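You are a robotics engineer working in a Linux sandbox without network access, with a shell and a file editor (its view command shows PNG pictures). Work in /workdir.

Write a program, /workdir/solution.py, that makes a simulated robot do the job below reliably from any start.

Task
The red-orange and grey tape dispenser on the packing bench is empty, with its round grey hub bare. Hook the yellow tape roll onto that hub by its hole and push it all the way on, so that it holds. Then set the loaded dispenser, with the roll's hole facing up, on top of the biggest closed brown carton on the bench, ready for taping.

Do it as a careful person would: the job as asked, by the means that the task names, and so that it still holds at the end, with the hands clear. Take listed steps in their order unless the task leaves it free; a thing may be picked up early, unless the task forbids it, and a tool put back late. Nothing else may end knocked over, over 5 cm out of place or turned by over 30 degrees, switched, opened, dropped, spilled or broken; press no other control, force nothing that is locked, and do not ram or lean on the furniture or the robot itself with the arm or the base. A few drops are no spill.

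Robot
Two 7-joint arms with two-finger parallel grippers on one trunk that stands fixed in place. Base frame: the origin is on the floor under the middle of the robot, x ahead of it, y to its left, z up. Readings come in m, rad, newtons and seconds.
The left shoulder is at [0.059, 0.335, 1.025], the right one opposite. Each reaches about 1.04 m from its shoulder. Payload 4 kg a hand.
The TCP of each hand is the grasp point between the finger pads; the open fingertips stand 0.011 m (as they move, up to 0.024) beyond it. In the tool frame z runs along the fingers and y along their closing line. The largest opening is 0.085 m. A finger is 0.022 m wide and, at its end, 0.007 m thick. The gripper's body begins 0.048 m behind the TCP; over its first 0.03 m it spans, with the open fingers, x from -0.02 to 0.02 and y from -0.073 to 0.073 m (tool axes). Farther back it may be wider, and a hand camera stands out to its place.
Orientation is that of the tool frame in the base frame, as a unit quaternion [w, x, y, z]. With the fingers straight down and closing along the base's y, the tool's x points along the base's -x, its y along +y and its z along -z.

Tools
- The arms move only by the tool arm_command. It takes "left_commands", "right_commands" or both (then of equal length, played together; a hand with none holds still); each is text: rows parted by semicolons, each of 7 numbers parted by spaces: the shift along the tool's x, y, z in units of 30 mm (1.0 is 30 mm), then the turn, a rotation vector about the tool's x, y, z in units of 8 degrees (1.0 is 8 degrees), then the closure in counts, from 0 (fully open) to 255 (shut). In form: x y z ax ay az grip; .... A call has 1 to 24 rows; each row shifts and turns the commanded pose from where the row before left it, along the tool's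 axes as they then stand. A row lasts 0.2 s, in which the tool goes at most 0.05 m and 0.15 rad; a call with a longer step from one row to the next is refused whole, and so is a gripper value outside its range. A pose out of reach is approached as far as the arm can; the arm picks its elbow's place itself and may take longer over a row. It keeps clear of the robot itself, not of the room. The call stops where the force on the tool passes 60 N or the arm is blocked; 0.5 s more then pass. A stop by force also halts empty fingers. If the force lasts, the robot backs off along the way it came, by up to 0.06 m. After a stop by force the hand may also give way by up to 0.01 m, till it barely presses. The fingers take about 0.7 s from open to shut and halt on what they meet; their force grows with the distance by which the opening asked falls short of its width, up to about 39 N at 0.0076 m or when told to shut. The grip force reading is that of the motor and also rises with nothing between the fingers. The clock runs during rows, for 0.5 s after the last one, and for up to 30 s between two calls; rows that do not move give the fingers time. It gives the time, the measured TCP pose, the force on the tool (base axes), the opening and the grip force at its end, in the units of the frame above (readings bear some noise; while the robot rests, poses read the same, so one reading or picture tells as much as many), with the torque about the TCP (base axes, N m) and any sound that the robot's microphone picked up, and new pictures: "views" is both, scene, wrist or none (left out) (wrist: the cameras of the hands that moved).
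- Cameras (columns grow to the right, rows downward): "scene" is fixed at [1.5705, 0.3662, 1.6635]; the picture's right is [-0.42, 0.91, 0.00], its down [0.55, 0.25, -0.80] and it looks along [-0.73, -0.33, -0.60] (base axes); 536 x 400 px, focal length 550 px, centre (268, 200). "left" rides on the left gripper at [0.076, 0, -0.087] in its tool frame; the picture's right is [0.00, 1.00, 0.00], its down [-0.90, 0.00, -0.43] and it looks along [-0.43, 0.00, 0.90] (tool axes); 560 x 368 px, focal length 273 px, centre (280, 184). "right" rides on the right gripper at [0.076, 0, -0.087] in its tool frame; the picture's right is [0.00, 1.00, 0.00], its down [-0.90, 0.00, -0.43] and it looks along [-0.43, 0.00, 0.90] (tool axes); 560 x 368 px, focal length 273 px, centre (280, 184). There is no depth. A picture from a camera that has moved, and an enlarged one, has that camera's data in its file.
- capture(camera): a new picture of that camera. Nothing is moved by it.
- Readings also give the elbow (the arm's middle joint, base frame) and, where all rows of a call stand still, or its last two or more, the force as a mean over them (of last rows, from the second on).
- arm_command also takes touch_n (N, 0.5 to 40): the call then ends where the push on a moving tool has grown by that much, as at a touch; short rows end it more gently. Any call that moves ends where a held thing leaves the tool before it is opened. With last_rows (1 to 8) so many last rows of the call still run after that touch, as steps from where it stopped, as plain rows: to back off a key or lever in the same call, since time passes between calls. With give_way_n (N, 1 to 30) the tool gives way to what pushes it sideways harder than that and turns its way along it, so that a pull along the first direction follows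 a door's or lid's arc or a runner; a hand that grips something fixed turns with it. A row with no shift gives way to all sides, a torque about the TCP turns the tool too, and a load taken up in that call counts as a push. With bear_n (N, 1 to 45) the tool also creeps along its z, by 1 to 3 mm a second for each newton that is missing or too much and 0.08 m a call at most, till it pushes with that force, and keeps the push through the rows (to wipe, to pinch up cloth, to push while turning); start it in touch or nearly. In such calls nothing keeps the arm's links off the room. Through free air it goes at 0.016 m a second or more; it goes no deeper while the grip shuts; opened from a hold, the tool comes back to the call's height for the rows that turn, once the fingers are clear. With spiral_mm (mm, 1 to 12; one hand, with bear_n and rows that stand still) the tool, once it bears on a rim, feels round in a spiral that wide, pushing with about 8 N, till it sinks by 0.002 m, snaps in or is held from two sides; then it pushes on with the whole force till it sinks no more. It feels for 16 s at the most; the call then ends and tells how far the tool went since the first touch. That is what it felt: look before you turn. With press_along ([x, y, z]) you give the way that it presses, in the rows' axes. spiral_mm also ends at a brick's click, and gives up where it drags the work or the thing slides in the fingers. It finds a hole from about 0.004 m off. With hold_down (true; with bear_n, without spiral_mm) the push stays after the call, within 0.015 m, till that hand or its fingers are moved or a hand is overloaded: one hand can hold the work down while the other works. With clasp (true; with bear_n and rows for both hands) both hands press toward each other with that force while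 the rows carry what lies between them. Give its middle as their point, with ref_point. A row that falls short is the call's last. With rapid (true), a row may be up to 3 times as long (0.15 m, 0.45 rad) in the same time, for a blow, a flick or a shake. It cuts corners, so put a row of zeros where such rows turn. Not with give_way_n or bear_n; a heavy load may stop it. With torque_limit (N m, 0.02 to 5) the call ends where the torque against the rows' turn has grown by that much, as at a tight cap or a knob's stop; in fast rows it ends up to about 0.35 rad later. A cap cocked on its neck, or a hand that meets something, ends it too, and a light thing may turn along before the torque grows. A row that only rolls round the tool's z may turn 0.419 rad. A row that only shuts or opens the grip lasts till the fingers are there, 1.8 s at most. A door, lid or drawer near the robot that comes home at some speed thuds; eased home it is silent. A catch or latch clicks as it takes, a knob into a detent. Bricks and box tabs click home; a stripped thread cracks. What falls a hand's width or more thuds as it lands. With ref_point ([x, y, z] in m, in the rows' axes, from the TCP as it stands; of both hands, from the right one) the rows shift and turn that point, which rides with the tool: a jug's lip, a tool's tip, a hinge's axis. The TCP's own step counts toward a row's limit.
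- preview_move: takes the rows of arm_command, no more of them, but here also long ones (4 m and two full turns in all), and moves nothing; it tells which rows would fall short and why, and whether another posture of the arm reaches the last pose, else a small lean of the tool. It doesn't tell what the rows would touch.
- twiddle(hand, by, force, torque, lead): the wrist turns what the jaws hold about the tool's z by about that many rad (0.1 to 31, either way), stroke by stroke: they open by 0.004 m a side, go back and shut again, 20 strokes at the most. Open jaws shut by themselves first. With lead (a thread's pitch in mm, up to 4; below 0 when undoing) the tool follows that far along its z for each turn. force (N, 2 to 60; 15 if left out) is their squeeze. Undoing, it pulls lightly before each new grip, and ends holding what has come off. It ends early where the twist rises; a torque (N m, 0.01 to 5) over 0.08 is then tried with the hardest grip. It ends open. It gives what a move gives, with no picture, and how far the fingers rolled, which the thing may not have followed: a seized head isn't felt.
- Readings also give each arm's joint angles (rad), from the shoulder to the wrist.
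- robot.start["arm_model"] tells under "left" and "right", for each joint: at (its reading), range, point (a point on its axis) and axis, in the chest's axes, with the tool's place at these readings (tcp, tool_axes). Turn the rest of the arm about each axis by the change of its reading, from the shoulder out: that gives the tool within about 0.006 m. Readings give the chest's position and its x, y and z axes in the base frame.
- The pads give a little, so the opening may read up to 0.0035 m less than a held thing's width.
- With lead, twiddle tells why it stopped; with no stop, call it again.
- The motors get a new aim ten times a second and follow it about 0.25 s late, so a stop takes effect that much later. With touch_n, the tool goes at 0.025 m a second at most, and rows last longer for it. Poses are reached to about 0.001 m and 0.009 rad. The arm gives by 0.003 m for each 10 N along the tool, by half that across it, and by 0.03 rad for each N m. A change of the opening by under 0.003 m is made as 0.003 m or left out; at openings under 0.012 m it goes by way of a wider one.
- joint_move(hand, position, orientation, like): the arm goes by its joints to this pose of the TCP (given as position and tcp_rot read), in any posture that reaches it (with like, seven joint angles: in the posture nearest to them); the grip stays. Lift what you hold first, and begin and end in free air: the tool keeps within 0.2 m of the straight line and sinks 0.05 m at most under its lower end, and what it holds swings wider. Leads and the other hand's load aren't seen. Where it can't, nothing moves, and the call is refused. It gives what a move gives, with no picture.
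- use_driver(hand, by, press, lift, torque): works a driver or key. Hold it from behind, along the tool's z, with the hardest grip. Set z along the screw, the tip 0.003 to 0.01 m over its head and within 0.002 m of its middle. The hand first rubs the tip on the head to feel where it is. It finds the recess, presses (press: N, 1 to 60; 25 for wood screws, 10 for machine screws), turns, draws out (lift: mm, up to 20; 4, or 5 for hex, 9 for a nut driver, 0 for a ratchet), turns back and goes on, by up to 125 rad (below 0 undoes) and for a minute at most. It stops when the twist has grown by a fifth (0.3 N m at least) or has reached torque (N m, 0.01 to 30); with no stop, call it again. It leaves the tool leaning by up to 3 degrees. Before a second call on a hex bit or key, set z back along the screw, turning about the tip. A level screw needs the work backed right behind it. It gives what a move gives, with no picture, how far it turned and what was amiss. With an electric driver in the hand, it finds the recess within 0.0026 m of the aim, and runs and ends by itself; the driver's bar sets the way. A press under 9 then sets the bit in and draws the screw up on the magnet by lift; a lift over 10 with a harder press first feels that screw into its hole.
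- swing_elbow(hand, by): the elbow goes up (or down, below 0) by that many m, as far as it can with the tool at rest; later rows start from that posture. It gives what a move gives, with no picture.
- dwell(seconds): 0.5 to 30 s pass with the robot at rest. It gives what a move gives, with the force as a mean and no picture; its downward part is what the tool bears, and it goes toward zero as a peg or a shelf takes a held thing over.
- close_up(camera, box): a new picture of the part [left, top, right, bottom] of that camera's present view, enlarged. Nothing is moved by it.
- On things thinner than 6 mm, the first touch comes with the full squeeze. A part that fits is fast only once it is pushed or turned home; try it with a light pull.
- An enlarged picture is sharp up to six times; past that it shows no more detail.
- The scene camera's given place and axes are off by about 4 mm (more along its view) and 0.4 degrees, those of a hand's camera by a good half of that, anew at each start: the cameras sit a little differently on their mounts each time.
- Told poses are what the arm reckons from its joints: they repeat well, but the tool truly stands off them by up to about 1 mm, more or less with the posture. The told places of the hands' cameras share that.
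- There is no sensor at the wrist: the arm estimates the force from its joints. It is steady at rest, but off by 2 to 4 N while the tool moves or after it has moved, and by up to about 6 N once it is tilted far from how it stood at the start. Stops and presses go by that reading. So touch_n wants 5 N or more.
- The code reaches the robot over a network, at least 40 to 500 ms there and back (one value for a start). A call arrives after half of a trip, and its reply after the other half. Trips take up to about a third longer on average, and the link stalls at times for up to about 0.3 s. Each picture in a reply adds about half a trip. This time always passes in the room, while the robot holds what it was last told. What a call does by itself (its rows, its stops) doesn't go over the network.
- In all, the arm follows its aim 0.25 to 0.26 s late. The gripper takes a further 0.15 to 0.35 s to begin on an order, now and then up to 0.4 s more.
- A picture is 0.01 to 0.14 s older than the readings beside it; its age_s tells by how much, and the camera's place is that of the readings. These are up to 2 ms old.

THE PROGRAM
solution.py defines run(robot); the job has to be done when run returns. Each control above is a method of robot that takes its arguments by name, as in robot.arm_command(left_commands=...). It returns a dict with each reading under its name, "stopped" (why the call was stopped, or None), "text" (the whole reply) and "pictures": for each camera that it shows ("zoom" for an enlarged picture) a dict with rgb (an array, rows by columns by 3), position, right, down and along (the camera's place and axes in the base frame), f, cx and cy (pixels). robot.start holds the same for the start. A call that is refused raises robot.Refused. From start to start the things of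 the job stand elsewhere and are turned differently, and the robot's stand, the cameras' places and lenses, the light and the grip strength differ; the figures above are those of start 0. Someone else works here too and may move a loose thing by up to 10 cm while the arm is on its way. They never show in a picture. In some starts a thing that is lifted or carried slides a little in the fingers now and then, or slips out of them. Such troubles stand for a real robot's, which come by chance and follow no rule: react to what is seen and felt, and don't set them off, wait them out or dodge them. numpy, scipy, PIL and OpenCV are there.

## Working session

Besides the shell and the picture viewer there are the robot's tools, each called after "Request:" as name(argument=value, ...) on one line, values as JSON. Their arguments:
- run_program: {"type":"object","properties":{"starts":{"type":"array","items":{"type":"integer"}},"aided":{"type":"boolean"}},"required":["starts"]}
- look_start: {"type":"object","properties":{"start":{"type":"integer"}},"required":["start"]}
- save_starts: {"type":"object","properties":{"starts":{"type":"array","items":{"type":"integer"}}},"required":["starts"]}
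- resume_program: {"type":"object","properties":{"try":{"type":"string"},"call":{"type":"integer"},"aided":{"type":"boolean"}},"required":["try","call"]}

Start 0 reads:
clock: 0.0
left_position: [0.4818, 0.2513, 1.0328]
left_tcp_rot: [0.0, 0.0, 1.0, 0.0]
left_force: [0.0, 0.0, 0.0]
left_moment: [0.0, 0.0, 0.0]
left_width: 0.0851
left_grip_force: 0.0
left_joint angles: [-0.162, 0.346, -0.485, 1.524, 0.164, 1.312, 2.803]
left_elbow: [0.197, 0.3592, 1.422]
right_position: [0.4276, -0.1706, 1.1039]
right_tcp_rot: [0.0, 0.001, 1.0, 0.001]
right_force: [0.0, 0.0, 0.0]
right_moment: [0.0, 0.0, 0.0]
right_width: 0.0851
right_grip_force: 0.0
right_joint angles: [-0.211, 0.309, -0.862, 1.415, 0.234, 1.522, 2.501]
right_elbow: [0.1791, -0.363, 1.427]
chest position: [0.0001, 0.0001, 1.0248]
chest axes: [[1.0, 0.0, 0.0], [0.0, 1.0, 0.0], [0.0, 0.0, 1.0]]
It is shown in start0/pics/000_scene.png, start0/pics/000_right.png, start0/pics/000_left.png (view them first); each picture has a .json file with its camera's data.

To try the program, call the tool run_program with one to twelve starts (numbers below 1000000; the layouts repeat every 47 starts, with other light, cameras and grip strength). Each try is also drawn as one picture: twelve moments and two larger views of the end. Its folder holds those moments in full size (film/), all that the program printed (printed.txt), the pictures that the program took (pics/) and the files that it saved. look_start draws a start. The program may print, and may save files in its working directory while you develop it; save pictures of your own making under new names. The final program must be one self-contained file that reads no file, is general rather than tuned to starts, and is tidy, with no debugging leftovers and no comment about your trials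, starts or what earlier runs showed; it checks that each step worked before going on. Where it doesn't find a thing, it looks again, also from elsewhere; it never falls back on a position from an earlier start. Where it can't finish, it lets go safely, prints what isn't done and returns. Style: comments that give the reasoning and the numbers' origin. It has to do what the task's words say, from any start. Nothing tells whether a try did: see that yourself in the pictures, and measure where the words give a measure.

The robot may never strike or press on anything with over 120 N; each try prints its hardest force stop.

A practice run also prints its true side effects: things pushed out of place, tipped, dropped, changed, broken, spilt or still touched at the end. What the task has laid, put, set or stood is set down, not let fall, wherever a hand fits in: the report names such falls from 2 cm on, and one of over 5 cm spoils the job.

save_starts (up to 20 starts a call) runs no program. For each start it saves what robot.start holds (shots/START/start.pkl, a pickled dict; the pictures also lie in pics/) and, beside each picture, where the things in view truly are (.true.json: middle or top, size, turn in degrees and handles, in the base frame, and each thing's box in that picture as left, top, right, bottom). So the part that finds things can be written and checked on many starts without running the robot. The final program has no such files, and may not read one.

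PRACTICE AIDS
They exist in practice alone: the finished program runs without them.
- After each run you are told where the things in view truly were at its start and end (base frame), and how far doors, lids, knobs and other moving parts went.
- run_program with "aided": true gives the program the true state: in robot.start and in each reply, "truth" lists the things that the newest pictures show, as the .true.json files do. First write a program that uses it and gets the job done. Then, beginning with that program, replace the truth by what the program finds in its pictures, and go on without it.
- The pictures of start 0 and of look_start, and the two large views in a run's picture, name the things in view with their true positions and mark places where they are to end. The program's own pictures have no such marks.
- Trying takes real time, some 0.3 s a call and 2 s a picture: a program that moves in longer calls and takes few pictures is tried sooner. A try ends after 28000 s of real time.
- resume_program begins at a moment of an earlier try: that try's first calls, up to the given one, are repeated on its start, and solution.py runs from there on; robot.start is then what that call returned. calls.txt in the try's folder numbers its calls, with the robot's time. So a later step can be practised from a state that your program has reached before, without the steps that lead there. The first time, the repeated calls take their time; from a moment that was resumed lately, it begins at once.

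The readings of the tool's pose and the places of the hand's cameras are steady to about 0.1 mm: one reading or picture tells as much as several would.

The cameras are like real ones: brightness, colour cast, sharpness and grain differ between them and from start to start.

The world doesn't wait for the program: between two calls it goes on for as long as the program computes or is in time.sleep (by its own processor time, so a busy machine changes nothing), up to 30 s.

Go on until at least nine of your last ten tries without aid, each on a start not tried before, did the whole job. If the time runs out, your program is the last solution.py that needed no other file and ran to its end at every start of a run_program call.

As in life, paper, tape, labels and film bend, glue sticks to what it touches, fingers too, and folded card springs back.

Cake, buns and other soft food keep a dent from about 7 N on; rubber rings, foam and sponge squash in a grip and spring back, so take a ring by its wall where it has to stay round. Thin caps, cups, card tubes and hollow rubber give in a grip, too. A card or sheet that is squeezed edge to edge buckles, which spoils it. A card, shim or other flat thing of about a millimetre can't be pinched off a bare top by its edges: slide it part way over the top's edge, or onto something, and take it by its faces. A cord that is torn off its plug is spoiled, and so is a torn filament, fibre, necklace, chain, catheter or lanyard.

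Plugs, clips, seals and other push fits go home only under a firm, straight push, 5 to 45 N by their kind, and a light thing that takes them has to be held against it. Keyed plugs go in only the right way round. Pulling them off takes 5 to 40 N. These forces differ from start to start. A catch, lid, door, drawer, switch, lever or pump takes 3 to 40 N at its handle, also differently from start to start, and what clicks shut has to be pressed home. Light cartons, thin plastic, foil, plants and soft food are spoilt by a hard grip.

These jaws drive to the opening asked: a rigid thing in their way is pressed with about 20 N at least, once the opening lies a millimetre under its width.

```bash
cd /workdir; ls -laR . | head -50; cat start0/pics/*.json; nproc; free -g; python3 -V; pip list 2>/dev/null
```

```text
.:
total 16
drwxr-xr-x  4 agent agent 4096 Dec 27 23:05 .
drwxr-xr-x 22 root  root  4096 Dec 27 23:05 ..
drwxr-xr-x  2 agent agent 4096 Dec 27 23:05 pics
drwxr-xr-x  3 agent agent 4096 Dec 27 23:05 start0

./pics:
total 8
drwxr-xr-x 2 agent agent 4096 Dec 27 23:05 .
drwxr-xr-x 4 agent agent 4096 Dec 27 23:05 ..

./start0:
total 12
drwxr-xr-x 3 agent agent 4096 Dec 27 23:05 .
drwxr-xr-x 4 agent agent 4096 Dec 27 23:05 ..
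drwxr-xr-x 2 agent agent 4096 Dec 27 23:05 pics

./start0/pics:
total 864
drwxr-xr-x 2 agent agent   4096 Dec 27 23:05 .
drwxr-xr-x 3 agent agent   4096 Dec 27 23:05 ..
-rw-r--r-- 1 agent agent    192 Jan  1  1970 000_left.json
-rw-r--r-- 1 agent agent 252281 Jan  1  1970 000_left.png
-rw-r--r-- 1 agent agent    197 Jan  1  1970 000_right.json
-rw-r--r-- 1 agent agent 304300 Jan  1  1970 000_right.png
-rw-r--r-- 1 agent agent    197 Jan  1  1970 000_scene.json
-rw-r--r-- 1 agent agent 299434 Jan  1  1970 000_scene.png
{"position": [0.4067, 0.2514, 1.12], "right": [0.0006, 1.0, -0.0009], "down": [0.903, -0.0001, 0.4297], "along": [0.4297, -0.001, -0.903], "f": 272.6, "cx": 280.0, "cy": 184.0, "age_s": 0.088}{"position": [0.3527, -0.1709, 1.1906], "right": [0.0017, 1.0, 0.0004], "down": [0.9029, -0.0018, 0.4297], "along": [0.4297, -0.0004, -0.9029], "f": 272.6, "cx": 280.0, "cy": 184.0, "age_s": 0.096}{"position": [1.5705, 0.3662, 1.6635], "right": [-0.4167, 0.909, 0.0], "down": [0.5474, 0.2509, -0.7984], "along": [-0.7258, -0.3327, -0.6021], "f": 549.5, "cx": 268.0, "cy": 200.0, "age_s": 0.072}2
               total        used        free      shared  buff/cache   available
Mem:               3           0           3           0           0           3
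Swap:              0           0           0
Python 3.13.15
```

View /workdir/start0/pics/000_scene.png

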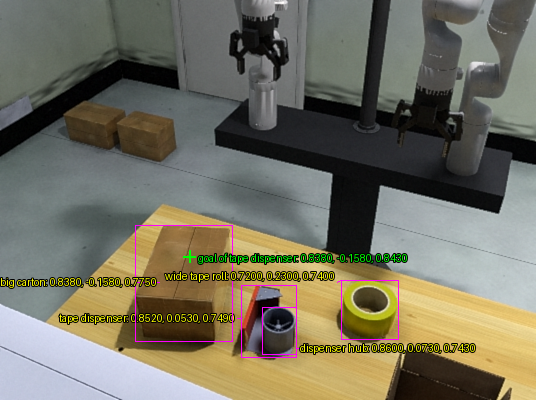

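View /workdir/start0/pics/000_right.png

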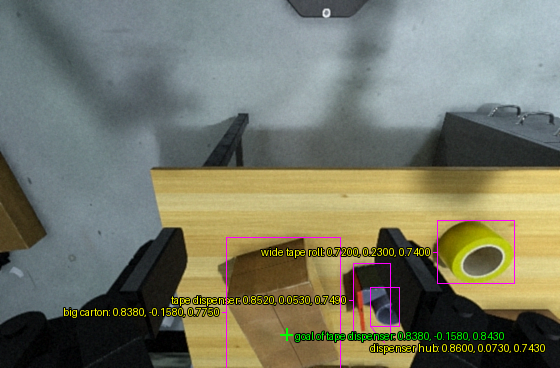

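View /workdir/start0/pics/000_left.png

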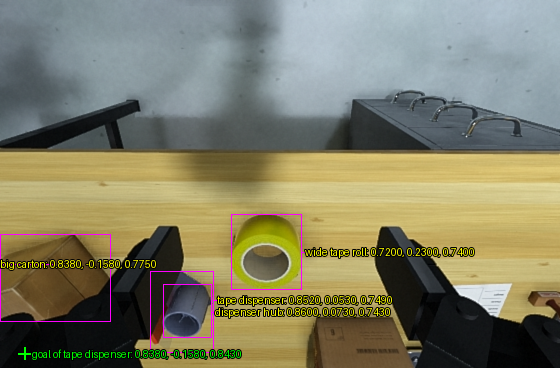

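Request:
save_starts(starts=[0,1,2,3,4,5,6,7,8,9,10,11,12,13,14,15,16,17,18,19])

```text
shots/0: start.pkl, pics/000_scene.true.json, pics/000_right.true.json, pics/000_left.true.json
shots/1: start.pkl, pics/000_scene.true.json, pics/000_right.true.json, pics/000_left.true.json
shots/2: start.pkl, pics/000_scene.true.json, pics/000_right.true.json, pics/000_left.true.json
shots/3: start.pkl, pics/000_scene.true.json, pics/000_right.true.json, pics/000_left.true.json
shots/4: start.pkl, pics/000_scene.true.json, pics/000_right.true.json, pics/000_left.true.json
shots/5: start.pkl, pics/000_scene.true.json, pics/000_right.true.json, pics/000_left.true.json
shots/6: start.pkl, pics/000_scene.true.json, pics/000_right.true.json, pics/000_left.true.json
shots/7: start.pkl, pics/000_scene.true.json, pics/000_right.true.json, pics/000_left.true.json
shots/8: start.pkl, pics/000_scene.true.json, pics/000_right.true.json, pics/000_left.true.json
shots/9: start.pkl, pics/000_scene.true.json, pics/000_right.true.json, pics/000_left.true.json
shots/10: start.pkl, pics/000_scene.true.json, pics/000_right.true.json, pics/000_left.true.json
shots/11: start.pkl, pics/000_scene.true.json, pics/000_right.true.json, pics/000_left.true.json
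shots/12: start.pkl, pics/000_scene.true.json, pics/000_right.true.json, pics/000_left.true.json
shots/13: start.pkl, pics/000_scene.true.json, pics/000_right.true.json, pics/000_left.true.json
shots/14: start.pkl, pics/000_scene.true.json, pics/000_right.true.json, pics/000_left.true.json
shots/15: start.pkl, pics/000_scene.true.json, pics/000_right.true.json, pics/000_left.true.json
shots/16: start.pkl, pics/000_scene.true.json, pics/000_right.true.json, pics/000_left.true.json
shots/17: start.pkl, pics/000_scene.true.json, pics/000_right.true.json, pics/000_left.true.json
shots/18: start.pkl, pics/000_scene.true.json, pics/000_right.true.json, pics/000_left.true.json
shots/19: start.pkl, pics/000_scene.true.json, pics/000_right.true.json, pics/000_left.true.json
```

```bash
cd /workdir; ls -R shots | head -40; cat shots/0/pics/*.true.json; python3 -c "
import numpy, scipy, cv2, PIL; print(numpy.__version__, scipy.__version__, cv2.__version__, PIL.__version__)"; python3 -c "import matplotlib; print(matplotlib.__version__)"
```

```text
shots:
0
1
10
11
12
13
14
15
16
17
18
19
2
3
4
5
6
7
8
9

shots/0:
pics
start.pkl

shots/0/pics:
000_left.json
000_left.png
000_left.true.json
000_right.json
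000_right.png
000_right.true.json
000_scene.json
000_scene.png
000_scene.true.json

shots/1:
pics
start.pkl
{"time_s": 0.0, "things": [{"name": "dispenser hub", "centre": [0.86, 0.073, 0.743], "moves": "turns", "axis": [0.0, 0.0, 1.0], "pivot": [0.86, 0.073, 0.71], "now": -0.0, "shut_open": [0.0, 360.0], "box": [163, 284, 211, 337]}, {"name": "tape dispenser", "centre": [0.852, 0.053, 0.749], "size": [0.151, 0.104, 0.079], "yaw": -169.0, "tilt": 0, "foot_top_z": [0.71, 0.789], "box": [150, 271, 213, 352]}, {"name": "big carton", "centre": [0.838, -0.158, 0.775], "size": [0.23, 0.16, 0.13], "yaw": -161.0, "tilt": 0, "foot_top_z": [0.71, 0.84], "box": [0, 234, 110, 321]}, {"name": "wide tape roll", "centre": [0.72, 0.23, 0.74], "size": [0.117, 0.117, 0.06], "yaw": -90.0, "tilt": 0, "foot_top_z": [0.71, 0.77], "box": [231, 214, 301, 289]}]}{"time_s": 0.0, "things": [{"name": "dispenser hub", "centre": [0.86, 0.073, 0.743], "moves": "turns", "axis": [0.0, 0.0, 1.0], "pivot": [0.86, 0.073, 0.71], "now": -0.0, "shut_open": [0.0, 360.0], "box": [370, 287, 399, 326]}, {"name": "tape dispenser", "centre": [0.852, 0.053, 0.749], "size": [0.151, 0.104, 0.079], "yaw": -169.0, "tilt": 0, "foot_top_z": [0.71, 0.789], "box": [353, 263, 390, 337]}, {"name": "big carton", "centre": [0.838, -0.158, 0.775], "size": [0.23, 0.16, 0.13], "yaw": -161.0, "tilt": 0, "foot_top_z": [0.71, 0.84], "box": [226, 237, 340, 368]}, {"name": "wide tape roll", "centre": [0.72, 0.23, 0.74], "size": [0.117, 0.117, 0.06], "yaw": -90.0, "tilt": 0, "foot_top_z": [0.71, 0.77], "box": [437, 220, 514, 283]}]}{"time_s": 0.0, "things": [{"name": "dispenser hub", "centre": [0.86, 0.073, 0.743], "moves": "turns", "axis": [0.0, 0.0, 1.0], "pivot": [0.86, 0.073, 0.71], "now": -0.0, "shut_open": [0.0, 360.0], "box": [262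, 307, 296, 354]}, {"name": "tape dispenser", "centre": [0.852, 0.053, 0.749], "size": [0.151, 0.104, 0.079], "yaw": -169.0, "tilt": 0, "foot_top_z": [0.71, 0.789], "box": [241, 285, 296, 357]}, {"name": "big carton", "centre": [0.838, -0.158, 0.775], "size": [0.23, 0.16, 0.13], "yaw": -161.0, "tilt": 0, "foot_top_z": [0.71, 0.84], "box": [135, 225, 232, 341]}, {"name": "wide tape roll", "centre": [0.72, 0.23, 0.74], "size": [0.117, 0.117, 0.06], "yaw": -90.0, "tilt": 0, "foot_top_z": [0.71, 0.77], "box": [341, 280, 398, 339]}]}2.3.5 1.16.1 4.12.0 12.3.0Traceback (most recent call last):
  File "<string>", line 1, in <module>
    import matplotlib; print(matplotlib.__version__)
    ^^^^^^^^^^^^^^^^^
ModuleNotFoundError: No module named 'matplotlib'
```

Request:
save_starts(starts=[20,21,22,23,24,25,26,27,28,29,30,31,32,33,34,35,36,37,38,39])

```text
shots/20: start.pkl, pics/000_scene.true.json, pics/000_right.true.json, pics/000_left.true.json
shots/21: start.pkl, pics/000_scene.true.json, pics/000_right.true.json, pics/000_left.true.json
shots/22: start.pkl, pics/000_scene.true.json, pics/000_right.true.json, pics/000_left.true.json
shots/23: start.pkl, pics/000_scene.true.json, pics/000_right.true.json, pics/000_left.true.json
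shots/24: start.pkl, pics/000_scene.true.json, pics/000_right.true.json, pics/000_left.true.json
shots/25: start.pkl, pics/000_scene.true.json, pics/000_right.true.json, pics/000_left.true.json
shots/26: start.pkl, pics/000_scene.true.json, pics/000_right.true.json, pics/000_left.true.json
shots/27: start.pkl, pics/000_scene.true.json, pics/000_right.true.json, pics/000_left.true.json
shots/28: start.pkl, pics/000_scene.true.json, pics/000_right.true.json, pics/000_left.true.json
shots/29: start.pkl, pics/000_scene.true.json, pics/000_right.true.json, pics/000_left.true.json
shots/30: start.pkl, pics/000_scene.true.json, pics/000_right.true.json, pics/000_left.true.json
shots/31: start.pkl, pics/000_scene.true.json, pics/000_right.true.json, pics/000_left.true.json
shots/32: start.pkl, pics/000_scene.true.json, pics/000_right.true.json, pics/000_left.true.json
shots/33: start.pkl, pics/000_scene.true.json, pics/000_right.true.json, pics/000_left.true.json
shots/34: start.pkl, pics/000_scene.true.json, pics/000_right.true.json, pics/000_left.true.json
shots/35: start.pkl, pics/000_scene.true.json, pics/000_right.true.json, pics/000_left.true.json
shots/36: start.pkl, pics/000_scene.true.json, pics/000_right.true.json, pics/000_left.true.json
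shots/37: start.pkl, pics/000_scene.true.json, pics/000_right.true.json, pics/000_left.true.json
shots/38: start.pkl, pics/000_scene.true.json, pics/000_right.true.json, pics/000_left.true.json
shots/39: start.pkl, pics/000_scene.true.json, pics/000_right.true.json, pics/000_left.true.json
```

Request:
save_starts(starts=[40,41,42,43,44,45,46,47,48,49])

```text
shots/40: start.pkl, pics/000_scene.true.json, pics/000_right.true.json, pics/000_left.true.json
shots/41: start.pkl, pics/000_scene.true.json, pics/000_right.true.json, pics/000_left.true.json
shots/42: start.pkl, pics/000_scene.true.json, pics/000_right.true.json, pics/000_left.true.json
shots/43: start.pkl, pics/000_scene.true.json, pics/000_right.true.json, pics/000_left.true.json
shots/44: start.pkl, pics/000_scene.true.json, pics/000_right.true.json, pics/000_left.true.json
shots/45: start.pkl, pics/000_scene.true.json, pics/000_right.true.json, pics/000_left.true.json
shots/46: start.pkl, pics/000_scene.true.json, pics/000_right.true.json, pics/000_left.true.json
shots/47: start.pkl, pics/000_scene.true.json, pics/000_right.true.json, pics/000_left.true.json
shots/48: start.pkl, pics/000_scene.true.json, pics/000_right.true.json, pics/000_left.true.json
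shots/49: start.pkl, pics/000_scene.true.json, pics/000_right.true.json, pics/000_left.true.json
```

```bash
cd /workdir; python3 -c "
import pickle, json, numpy as np
s=pickle.load(open('shots/0/start.pkl','rb'))
for k,v in s.items():
    if k=='pictures':
        for c,p in v.items(): print(c,{a:(b.shape if a=='rgb' else b) for a,b in p.items()})
    else: print(k,repr(v))
for i in range(50):
    T={}
    for c in ['scene','left','right']:
        for t in json.load(open(f'shots/{i}/pics/000_{c}.true.json'))['things']: T[t['name']]=t
    print(i)
    for n,t in T.items(): print('    ',n,t['centre'],t.get('size'),t.get('yaw'),t.get('tilt'),t.get('foot_top_z'),t.get('pivot',''))
"
```

```text
stopped None
text 'clock: 0.0\nleft_position: [0.4818, 0.2513, 1.0328]\nleft_tcp_rot: [0.0, 0.0, 1.0, 0.0]\nleft_force: [0.0, 0.0, 0.0]\nleft_moment: [0.0, 0.0, 0.0]\nleft_width: 0.0851\nleft_grip_force: 0.0\nleft_joint angles: [-0.162, 0.346, -0.485, 1.524, 0.164, 1.312, 2.803]\nleft_elbow: [0.197, 0.3592, 1.422]\nright_position: [0.4276, -0.1706, 1.1039]\nright_tcp_rot: [0.0, 0.001, 1.0, 0.001]\nright_force: [0.0, 0.0, 0.0]\nright_moment: [0.0, 0.0, 0.0]\nright_width: 0.0851\nright_grip_force: 0.0\nright_joint angles: [-0.211, 0.309, -0.862, 1.415, 0.234, 1.522, 2.501]\nright_elbow: [0.1791, -0.363, 1.427]\nchest position: [0.0001, 0.0001, 1.0248]\nchest axes: [[1.0, 0.0, 0.0], [0.0, 1.0, 0.0], [0.0, 0.0, 1.0]]'
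clock 0.0
left_position [0.4818, 0.2513, 1.0328]
left_tcp_rot [0.0, 0.0, 1.0, 0.0]
left_force [0.0, 0.0, 0.0]
left_moment [0.0, 0.0, 0.0]
left_width 0.0851
left_grip_force 0.0
left_joint angles [-0.162, 0.346, -0.485, 1.524, 0.164, 1.312, 2.803]
left_elbow [0.197, 0.3592, 1.422]
right_position [0.4276, -0.1706, 1.1039]
right_tcp_rot [0.0, 0.001, 1.0, 0.001]
right_force [0.0, 0.0, 0.0]
right_moment [0.0, 0.0, 0.0]
right_width 0.0851
right_grip_force 0.0
right_joint angles [-0.211, 0.309, -0.862, 1.415, 0.234, 1.522, 2.501]
right_elbow [0.1791, -0.363, 1.427]
chest position [0.0001, 0.0001, 1.0248]
chest axes [[1.0, 0.0, 0.0], [0.0, 1.0, 0.0], [0.0, 0.0, 1.0]]
scene {'position': array([1.5705, 0.3662, 1.6635]), 'right': array([-0.4167,  0.909 ,  0.    ]), 'down': array([ 0.5474,  0.2509, -0.7984]), 'along': array([-0.7258, -0.3327, -0.6021]), 'f': 549.5, 'cx': 268.0, 'cy': 200.0, 'age_s': 0.072, 'rgb': (400, 536, 3)}
right {'position': array([ 0.3527, -0.1709,  1.1906]), 'right': array([1.7e-03, 1.0e+00, 4.0e-04]), 'down': array([ 0.9029, -0.0018,  0.4297]), 'along': array([ 4.297e-01, -4.000e-04, -9.029e-01]), 'f': 272.6, 'cx': 280.0, 'cy': 184.0, 'age_s': 0.096, 'rgb': (368, 560, 3)}
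left {'position': array([0.4067, 0.2514, 1.12  ]), 'right': array([ 6.e-04,  1.e+00, -9.e-04]), 'down': array([ 9.030e-01, -1.000e-04,  4.297e-01]), 'along': array([ 0.4297, -0.001 , -0.903 ]), 'f': 272.6, 'cx': 280.0, 'cy': 184.0, 'age_s': 0.088, 'rgb': (368, 560, 3)}
arm_model {'left': {'at': [-0.16284, 0.3461, -0.4845, 1.52385, 0.16424, 1.31179, 2.8023], 'range': [[-3.05433, 3.05433], [-2.19911, 2.19911], [-3.05433, 3.05433], [0.03491, 2.53073], [-3.05433, 3.05433], [-2.04204, 2.04204], [-3.05433, 3.05433]], 'point': [[0.06, 0.33, -0.1284], [0.0591, 0.3353, 0.0], [0.1285, 0.3532, 0.1979], [0.1971, 0.3587, 0.3968], [0.3853, 0.2856, 0.3445], [0.4818, 0.2514, 0.3174], [0.4818, 0.2512, 0.15]], 'axis': [[0.0, 0.0, -1.0], [-0.1621, 0.9868, 0.0], [0.3347, 0.055, 0.9407], [0.2889, 0.9442, -0.158], [0.9116, -0.3217, -0.2557], [0.3328, 0.943, 0.0001], [0.0005, 0.0, -1.0]], 'slides': [False, False, False, False, False, False, False], 'tcp': [0.4819, 0.2512, 0.0079], 'tool_axes': [[-1.0, 0.0, -0.0005], [0.0, 1.0, 0.0], [0.0005, 0.0, -1.0]]}, 'right': {'at': [-0.21171, 0.3091, -0.86289, 1.41564, 0.233, 1.52175, 2.50158], 'range': [[-3.05433, 3.05433], [-2.19911, 2.19911], [-3.05433, 3.05433], [0.03491, 2.53073], [-3.05433, 3.05433], [-2.04204, 2.04204], [-3.05433, 3.05433]], 'point': [[0.06, -0.33, -0.1284], [0.0589, -0.3353, 0.0], [0.1201, -0.3549, 0.2004], [0.179, -0.3634, 0.4023], [0.3426, -0.2342, 0.3937], [0.4274, -0.171, 0.3886], [0.4274, -0.1707, 0.2212]], 'axis': [[0.0, 0.0, 1.0], [0.2101, 0.9777, 0.0], [-0.2974, 0.0639, -0.9526], [-0.571, 0.7877, 0.2311], [-0.802, -0.5954, 0.0481], [-0.5961, 0.8029, 0.0005], [-0.0004, -0.0009, 1.0]], 'slides': [False, False, False, False, False, False, False], 'tcp': [0.4274, -0.1706, 0.0791], 'tool_axes': [[-1.0, 0.0013, -0.0004], [0.0013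, 1.0, 0.0009], [0.0004, 0.0009, -1.0]]}}
0
     dispenser hub [0.86, 0.073, 0.743] None None None None [0.86, 0.073, 0.71]
     tape dispenser [0.852, 0.053, 0.749] [0.151, 0.104, 0.079] -169.0 0 [0.71, 0.789] 
     big carton [0.838, -0.158, 0.775] [0.23, 0.16, 0.13] -161.0 0 [0.71, 0.84] 
     wide tape roll [0.72, 0.23, 0.74] [0.117, 0.117, 0.06] -90.0 0 [0.71, 0.77] 
1
     dispenser hub [0.922, -0.001, 0.743] None None None None [0.922, -0.001, 0.71]
     tape dispenser [0.929, 0.019, 0.749] [0.151, 0.104, 0.079] 14.0 0 [0.71, 0.789] 
     big carton [0.68, -0.18, 0.775] [0.23, 0.16, 0.13] 8.0 0 [0.71, 0.84] 
     wide tape roll [0.72, 0.28, 0.74] [0.117, 0.117, 0.06] -90.0 0 [0.71, 0.77] 
2
     dispenser hub [0.643, 0.074, 0.743] None None None None [0.643, 0.074, 0.71]
     tape dispenser [0.648, 0.053, 0.749] [0.151, 0.104, 0.079] -134.0 0 [0.71, 0.789] 
     big carton [0.832, -0.19, 0.775] [0.23, 0.16, 0.13] -116.0 0 [0.71, 0.84] 
3
     dispenser hub [0.808, -0.019, 0.743] None None None None [0.808, -0.019, 0.71]
     tape dispenser [0.827, -0.029, 0.749] [0.151, 0.104, 0.079] -84.0 0 [0.71, 0.789] 
     big carton [0.74, -0.286, 0.775] [0.23, 0.16, 0.13] 47.0 0 [0.71, 0.84] 
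4
     dispenser hub [0.924, 0.094, 0.743] None None None None [0.924, 0.094, 0.71]
     tape dispenser [0.94, 0.08, 0.749] [0.151, 0.104, 0.079] -99.0 0 [0.71, 0.789] 
     big carton [0.643, -0.197, 0.775] [0.23, 0.16, 0.13] -89.0 0 [0.71, 0.84] 
5
     dispenser hub [0.845, 0.062, 0.743] None None None None [0.845, 0.062, 0.71]
     tape dispenser [0.865, 0.07, 0.749] [0.151, 0.104, 0.079] -35.0 0 [0.71, 0.789] 
     big carton [0.828, -0.273, 0.775] [0.23, 0.16, 0.13] -79.0 0 [0.71, 0.84] 
     wide tape roll [0.67, 0.28, 0.74] [0.117, 0.117, 0.06] -90.0 0 [0.71, 0.77] 
6
     dispenser hub [0.615, -0.061, 0.743] None None None None [0.615, -0.061, 0.71]
     tape dispenser [0.61, -0.04, 0.749] [0.151, 0.104, 0.079] 45.0 0 [0.71, 0.789] 
     big carton [0.828, -0.276, 0.775] [0.23, 0.16, 0.13] -97.0 0 [0.71, 0.84] 
7
     dispenser hub [0.641, 0.07, 0.743] None None None None [0.641, 0.07, 0.71]
     tape dispenser [0.62, 0.071, 0.749] [0.151, 0.104, 0.079] 119.0 0 [0.71, 0.789] 
     big carton [0.921, -0.134, 0.775] [0.23, 0.16, 0.13] -92.0 0 [0.71, 0.84] 
8
     dispenser hub [0.626, 0.189, 0.743] None None None None [0.626, 0.189, 0.71]
     tape dispenser [0.63, 0.168, 0.749] [0.151, 0.104, 0.079] -137.0 0 [0.71, 0.789] 
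     big carton [0.958, -0.171, 0.775] [0.23, 0.16, 0.13] 62.0 0 [0.71, 0.84] 
     wide tape roll [0.72, 0.33, 0.74] [0.117, 0.117, 0.06] -90.0 0 [0.71, 0.77] 
9
     dispenser hub [0.591, -0.134, 0.743] None None None None [0.591, -0.134, 0.71]
     tape dispenser [0.612, -0.14, 0.749] [0.151, 0.104, 0.079] -72.0 0 [0.71, 0.789] 
     big carton [0.96, -0.183, 0.775] [0.23, 0.16, 0.13] -78.0 0 [0.71, 0.84] 
10
     dispenser hub [0.6, -0.008, 0.743] None None None None [0.6, -0.008, 0.71]
     tape dispenser [0.621, -0.009, 0.749] [0.151, 0.104, 0.079] -60.0 0 [0.71, 0.789] 
     big carton [0.695, -0.243, 0.775] [0.23, 0.16, 0.13] -15.0 0 [0.71, 0.84] 
     wide tape roll [0.67, 0.28, 0.74] [0.117, 0.117, 0.06] -90.0 0 [0.71, 0.77] 
11
     dispenser hub [0.84, 0.101, 0.743] None None None None [0.84, 0.101, 0.71]
     tape dispenser [0.82, 0.107, 0.749] [0.151, 0.104, 0.079] 105.0 0 [0.71, 0.789] 
     big carton [0.809, -0.133, 0.775] [0.23, 0.16, 0.13] 28.0 0 [0.71, 0.84] 
12
     dispenser hub [0.591, -0.084, 0.743] None None None None [0.591, -0.084, 0.71]
     tape dispenser [0.598, -0.064, 0.749] [0.151, 0.104, 0.079] 13.0 0 [0.71, 0.789] 
     big carton [0.907, -0.255, 0.775] [0.23, 0.16, 0.13] 134.0 0 [0.71, 0.84] 
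     wide tape roll [0.67, 0.28, 0.74] [0.117, 0.117, 0.06] -90.0 0 [0.71, 0.77] 
13
     dispenser hub [0.756, 0.057, 0.743] None None None None [0.756, 0.057, 0.71]
     tape dispenser [0.765, 0.076, 0.749] [0.151, 0.104, 0.079] 7.0 0 [0.71, 0.789] 
     big carton [0.873, -0.285, 0.775] [0.23, 0.16, 0.13] 36.0 0 [0.71, 0.84] 
     wide tape roll [0.67, 0.23, 0.74] [0.117, 0.117, 0.06] -90.0 0 [0.71, 0.77] 
14
     dispenser hub [0.795, -0.032, 0.743] None None None None [0.795, -0.032, 0.71]
     tape dispenser [0.785, -0.051, 0.749] [0.151, 0.104, 0.079] -176.0 0 [0.71, 0.789] 
     big carton [0.884, -0.262, 0.775] [0.23, 0.16, 0.13] 111.0 0 [0.71, 0.84] 
     wide tape roll [0.77, 0.28, 0.74] [0.117, 0.117, 0.06] -90.0 0 [0.71, 0.77] 
15
     dispenser hub [0.642, 0.152, 0.743] None None None None [0.642, 0.152, 0.71]
     tape dispenser [0.632, 0.133, 0.749] [0.151, 0.104, 0.079] -175.0 0 [0.71, 0.789] 
     big carton [0.955, -0.096, 0.775] [0.23, 0.16, 0.13] -27.0 0 [0.71, 0.84] 
     wide tape roll [0.72, 0.33, 0.74] [0.117, 0.117, 0.06] -90.0 0 [0.71, 0.77] 
16
     dispenser hub [0.758, 0.047, 0.743] None None None None [0.758, 0.047, 0.71]
     tape dispenser [0.74, 0.058, 0.749] [0.151, 0.104, 0.079] 91.0 0 [0.71, 0.789] 
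     big carton [0.673, -0.248, 0.775] [0.23, 0.16, 0.13] -112.0 0 [0.71, 0.84] 
17
     dispenser hub [0.662, 0.12, 0.743] None None None None [0.662, 0.12, 0.71]
     tape dispenser [0.67, 0.1, 0.749] [0.151, 0.104, 0.079] -125.0 0 [0.71, 0.789] 
     big carton [0.914, -0.241, 0.775] [0.23, 0.16, 0.13] 164.0 0 [0.71, 0.84] 
18
     dispenser hub [0.819, 0.027, 0.743] None None None None [0.819, 0.027, 0.71]
     tape dispenser [0.798, 0.031, 0.749] [0.151, 0.104, 0.079] 112.0 0 [0.71, 0.789] 
     big carton [0.891, -0.289, 0.775] [0.23, 0.16, 0.13] 136.0 0 [0.71, 0.84] 
     wide tape roll [0.77, 0.23, 0.74] [0.117, 0.117, 0.06] -90.0 0 [0.71, 0.77] 
19
     dispenser hub [0.909, 0.011, 0.743] None None None None [0.909, 0.011, 0.71]
     tape dispenser [0.912, 0.032, 0.749] [0.151, 0.104, 0.079] 24.0 0 [0.71, 0.789] 
     big carton [0.601, -0.045, 0.775] [0.23, 0.16, 0.13] 177.0 0 [0.71, 0.84] 
     wide tape roll [0.67, 0.28, 0.74] [0.117, 0.117, 0.06] -90.0 0 [0.71, 0.77] 
20
     dispenser hub [0.595, 0.119, 0.743] None None None None [0.595, 0.119, 0.71]
     tape dispenser [0.592, 0.098, 0.749] [0.151, 0.104, 0.079] -156.0 0 [0.71, 0.789] 
     big carton [0.759, -0.231, 0.775] [0.23, 0.16, 0.13] 20.0 0 [0.71, 0.84] 
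     wide tape roll [0.67, 0.33, 0.74] [0.117, 0.117, 0.06] -90.0 0 [0.71, 0.77] 
21
     dispenser hub [0.616, 0.083, 0.743] None None None None [0.616, 0.083, 0.71]
     tape dispenser [0.597, 0.073, 0.749] [0.151, 0.104, 0.079] 149.0 0 [0.71, 0.789] 
     big carton [0.895, -0.265, 0.775] [0.23, 0.16, 0.13] 35.0 0 [0.71, 0.84] 
22
     dispenser hub [0.881, 0.103, 0.743] None None None None [0.881, 0.103, 0.71]
     tape dispenser [0.877, 0.124, 0.749] [0.151, 0.104, 0.079] 43.0 0 [0.71, 0.789] 
     big carton [0.782, -0.156, 0.775] [0.23, 0.16, 0.13] 174.0 0 [0.71, 0.84] 
     wide tape roll [0.72, 0.33, 0.74] [0.117, 0.117, 0.06] -90.0 0 [0.71, 0.77] 
23
     dispenser hub [0.697, 0.097, 0.743] None None None None [0.697, 0.097, 0.71]
     tape dispenser [0.713, 0.111, 0.749] [0.151, 0.104, 0.079] -14.0 0 [0.71, 0.789] 
     big carton [0.836, -0.26, 0.775] [0.23, 0.16, 0.13] -29.0 0 [0.71, 0.84] 
24
     dispenser hub [0.597, -0.064, 0.743] None None None None [0.597, -0.064, 0.71]
     tape dispenser [0.611, -0.08, 0.749] [0.151, 0.104, 0.079] -105.0 0 [0.71, 0.789] 
     big carton [0.701, -0.301, 0.775] [0.23, 0.16, 0.13] 177.0 0 [0.71, 0.84] 
     wide tape roll [0.67, 0.28, 0.74] [0.117, 0.117, 0.06] -90.0 0 [0.71, 0.77] 
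25
     dispenser hub [0.694, 0.11, 0.743] None None None None [0.694, 0.11, 0.71]
     tape dispenser [0.713, 0.099, 0.749] [0.151, 0.104, 0.079] -87.0 0 [0.71, 0.789] 
     big carton [0.69, -0.186, 0.775] [0.23, 0.16, 0.13] -27.0 0 [0.71, 0.84] 
26
     dispenser hub [0.76, 0.112, 0.743] None None None None [0.76, 0.112, 0.71]
     tape dispenser [0.78, 0.118, 0.749] [0.151, 0.104, 0.079] -40.0 0 [0.71, 0.789] 
     big carton [0.997, -0.128, 0.775] [0.23, 0.16, 0.13] -145.0 0 [0.71, 0.84] 
27
     dispenser hub [0.639, -0.137, 0.743] None None None None [0.639, -0.137, 0.71]
     tape dispenser [0.619, -0.13, 0.749] [0.151, 0.104, 0.079] 103.0 0 [0.71, 0.789] 
     big carton [0.942, -0.173, 0.775] [0.23, 0.16, 0.13] 150.0 0 [0.71, 0.84] 
28
     dispenser hub [0.889, 0.18, 0.743] None None None None [0.889, 0.18, 0.71]
     tape dispenser [0.909, 0.172, 0.749] [0.151, 0.104, 0.079] -78.0 0 [0.71, 0.789] 
     big carton [0.943, -0.153, 0.775] [0.23, 0.16, 0.13] -10.0 0 [0.71, 0.84] 
29
     dispenser hub [0.892, 0.042, 0.743] None None None None [0.892, 0.042, 0.71]
     tape dispenser [0.894, 0.063, 0.749] [0.151, 0.104, 0.079] 28.0 0 [0.71, 0.789] 
     big carton [0.838, -0.274, 0.775] [0.23, 0.16, 0.13] 118.0 0 [0.71, 0.84] 
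30
     dispenser hub [0.83, -0.119, 0.743] None None None None [0.83, -0.119, 0.71]
     tape dispenser [0.845, -0.104, 0.749] [0.151, 0.104, 0.079] -13.0 0 [0.71, 0.789] 
     big carton [0.715, -0.32, 0.775] [0.23, 0.16, 0.13] -35.0 0 [0.71, 0.84] 
     wide tape roll [0.67, 0.23, 0.74] [0.117, 0.117, 0.06] -90.0 0 [0.71, 0.77] 
31
     dispenser hub [0.64, -0.067, 0.743] None None None None [0.64, -0.067, 0.71]
     tape dispenser [0.658, -0.056, 0.749] [0.151, 0.104, 0.079] -25.0 0 [0.71, 0.789] 
     big carton [0.637, -0.311, 0.775] [0.23, 0.16, 0.13] -1.0 0 [0.71, 0.84] 
     wide tape roll [0.67, 0.28, 0.74] [0.117, 0.117, 0.06] -90.0 0 [0.71, 0.77] 
32
     dispenser hub [0.897, 0.052, 0.743] None None None None [0.897, 0.052, 0.71]
     tape dispenser [0.901, 0.031, 0.749] [0.151, 0.104, 0.079] -137.0 0 [0.71, 0.789] 
     big carton [0.818, -0.226, 0.775] [0.23, 0.16, 0.13] -168.0 0 [0.71, 0.84] 
33
     dispenser hub [0.867, 0.13, 0.743] None None None None [0.867, 0.13, 0.71]
     tape dispenser [0.888, 0.126, 0.749] [0.151, 0.104, 0.079] -68.0 0 [0.71, 0.789] 
     big carton [0.755, -0.255, 0.775] [0.23, 0.16, 0.13] -35.0 0 [0.71, 0.84] 
     wide tape roll [0.72, 0.28, 0.74] [0.117, 0.117, 0.06] -90.0 0 [0.71, 0.77] 
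34
     dispenser hub [0.913, 0.035, 0.743] None None None None [0.913, 0.035, 0.71]
     tape dispenser [0.921, 0.055, 0.749] [0.151, 0.104, 0.079] 10.0 0 [0.71, 0.789] 
     big carton [0.978, -0.242, 0.775] [0.23, 0.16, 0.13] 97.0 0 [0.71, 0.84] 
35
     dispenser hub [0.592, 0.119, 0.743] None None None None [0.592, 0.119, 0.71]
     tape dispenser [0.613, 0.12, 0.749] [0.151, 0.104, 0.079] -55.0 0 [0.71, 0.789] 
     big carton [0.786, -0.153, 0.775] [0.23, 0.16, 0.13] 5.0 0 [0.71, 0.84] 
     wide tape roll [0.72, 0.33, 0.74] [0.117, 0.117, 0.06] -90.0 0 [0.71, 0.77] 
36
     dispenser hub [0.673, 0.01, 0.743] None None None None [0.673, 0.01, 0.71]
     tape dispenser [0.674, -0.011, 0.749] [0.151, 0.104, 0.079] -145.0 0 [0.71, 0.789] 
     big carton [0.735, -0.268, 0.775] [0.23, 0.16, 0.13] 45.0 0 [0.71, 0.84] 
     wide tape roll [0.72, 0.28, 0.74] [0.117, 0.117, 0.06] -90.0 0 [0.71, 0.77] 
37
     dispenser hub [0.725, -0.001, 0.743] None None None None [0.725, -0.001, 0.71]
     tape dispenser [0.704, 0.002, 0.749] [0.151, 0.104, 0.079] 113.0 0 [0.71, 0.789] 
     big carton [0.968, -0.109, 0.775] [0.23, 0.16, 0.13] -6.0 0 [0.71, 0.84] 
38
     dispenser hub [0.722, 0.041, 0.743] None None None None [0.722, 0.041, 0.71]
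     tape dispenser [0.725, 0.02, 0.749] [0.151, 0.104, 0.079] -140.0 0 [0.71, 0.789] 
     big carton [0.999, -0.196, 0.775] [0.23, 0.16, 0.13] -54.0 0 [0.71, 0.84] 
     wide tape roll [0.77, 0.28, 0.74] [0.117, 0.117, 0.06] -90.0 0 [0.71, 0.77] 
39
     dispenser hub [0.736, 0.128, 0.743] None None None None [0.736, 0.128, 0.71]
     tape dispenser [0.719, 0.115, 0.749] [0.151, 0.104, 0.079] 159.0 0 [0.71, 0.789] 
     big carton [0.723, -0.187, 0.775] [0.23, 0.16, 0.13] 63.0 0 [0.71, 0.84] 
     wide tape roll [0.72, 0.28, 0.74] [0.117, 0.117, 0.06] -90.0 0 [0.71, 0.77] 
40
     dispenser hub [0.606, -0.09, 0.743] None None None None [0.606, -0.09, 0.71]
     tape dispenser [0.603, -0.069, 0.749] [0.151, 0.104, 0.079] 40.0 0 [0.71, 0.789] 
     big carton [0.802, -0.331, 0.775] [0.23, 0.16, 0.13] 171.0 0 [0.71, 0.84] 
41
     dispenser hub [0.851, 0.009, 0.743] None None None None [0.851, 0.009, 0.71]
     tape dispenser [0.844, 0.029, 0.749] [0.151, 0.104, 0.079] 52.0 0 [0.71, 0.789] 
     big carton [0.856, -0.213, 0.775] [0.23, 0.16, 0.13] 111.0 0 [0.71, 0.84] 
     wide tape roll [0.67, 0.33, 0.74] [0.117, 0.117, 0.06] -90.0 0 [0.71, 0.77] 
42
     dispenser hub [0.859, 0.179, 0.743] None None None None [0.859, 0.179, 0.71]
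     tape dispenser [0.872, 0.196, 0.749] [0.151, 0.104, 0.079] -4.0 0 [0.71, 0.789] 
     big carton [0.883, -0.171, 0.775] [0.23, 0.16, 0.13] 50.0 0 [0.71, 0.84] 
     wide tape roll [0.72, 0.33, 0.74] [0.117, 0.117, 0.06] -90.0 0 [0.71, 0.77] 
43
     dispenser hub [0.797, -0.054, 0.743] None None None None [0.797, -0.054, 0.71]
     tape dispenser [0.817, -0.047, 0.749] [0.151, 0.104, 0.079] -38.0 0 [0.71, 0.789] 
     big carton [0.686, -0.257, 0.775] [0.23, 0.16, 0.13] -14.0 0 [0.71, 0.84] 
44
     dispenser hub [0.933, 0.125, 0.743] None None None None [0.933, 0.125, 0.71]
     tape dispenser [0.914, 0.134, 0.749] [0.151, 0.104, 0.079] 97.0 0 [0.71, 0.789] 
     big carton [0.806, -0.309, 0.775] [0.23, 0.16, 0.13] -3.0 0 [0.71, 0.84] 
45
     dispenser hub [0.703, 0.031, 0.743] None None None None [0.703, 0.031, 0.71]
     tape dispenser [0.719, 0.017, 0.749] [0.151, 0.104, 0.079] -97.0 0 [0.71, 0.789] 
     big carton [0.927, -0.239, 0.775] [0.23, 0.16, 0.13] 117.0 0 [0.71, 0.84] 
46
     dispenser hub [0.738, 0.053, 0.743] None None None None [0.738, 0.053, 0.71]
     tape dispenser [0.735, 0.032, 0.749] [0.151, 0.104, 0.079] -154.0 0 [0.71, 0.789] 
     big carton [0.77, -0.203, 0.775] [0.23, 0.16, 0.13] -161.0 0 [0.71, 0.84] 
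     wide tape roll [0.72, 0.28, 0.74] [0.117, 0.117, 0.06] -90.0 0 [0.71, 0.77] 
47
     dispenser hub [0.86, 0.073, 0.743] None None None None [0.86, 0.073, 0.71]
     tape dispenser [0.852, 0.053, 0.749] [0.151, 0.104, 0.079] -169.0 0 [0.71, 0.789] 
     big carton [0.838, -0.158, 0.775] [0.23, 0.16, 0.13] -161.0 0 [0.71, 0.84] 
     wide tape roll [0.72, 0.23, 0.74] [0.117, 0.117, 0.06] -90.0 0 [0.71, 0.77] 
48
     dispenser hub [0.922, -0.001, 0.743] None None None None [0.922, -0.001, 0.71]
     tape dispenser [0.929, 0.019, 0.749] [0.151, 0.104, 0.079] 14.0 0 [0.71, 0.789] 
     big carton [0.68, -0.18, 0.775] [0.23, 0.16, 0.13] 8.0 0 [0.71, 0.84] 
49
     dispenser hub [0.643, 0.074, 0.743] None None None None [0.643, 0.074, 0.71]
     tape dispenser [0.648, 0.053, 0.749] [0.151, 0.104, 0.079] -134.0 0 [0.71, 0.789] 
     big carton [0.832, -0.19, 0.775] [0.23, 0.16, 0.13] -116.0 0 [0.71, 0.84] 
```

```bash
cd /workdir; mkdir -p v; cat > mont.py <<'E'
import pickle,sys,cv2,numpy as np
def sheet(ids,cam,out,cols=3):
    ims=[]
    for i in ids:
        s=pickle.load(open(f'shots/{i}/start.pkl','rb'))
        im=s['pictures'][cam]['rgb'][...,::-1].copy()
        cv2.putText(im,str(i),(5,20),0,0.7,(0,0,255),2)
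        ims.append(im)
    while len(ims)%cols: ims.append(ims[0]*0)
    cv2.imwrite(out,np.vstack([np.hstack(ims[k:k+cols]) for k in range(0,len(ims),cols)]))
if __name__=='__main__':
    for k in range(4): sheet(range(12*k,12*k+12),'scene',f'v/scene{k}.png')
    sheet(range(12),'left','v/left0.png')
E
python3 mont.py
```

```text
(no output)
```

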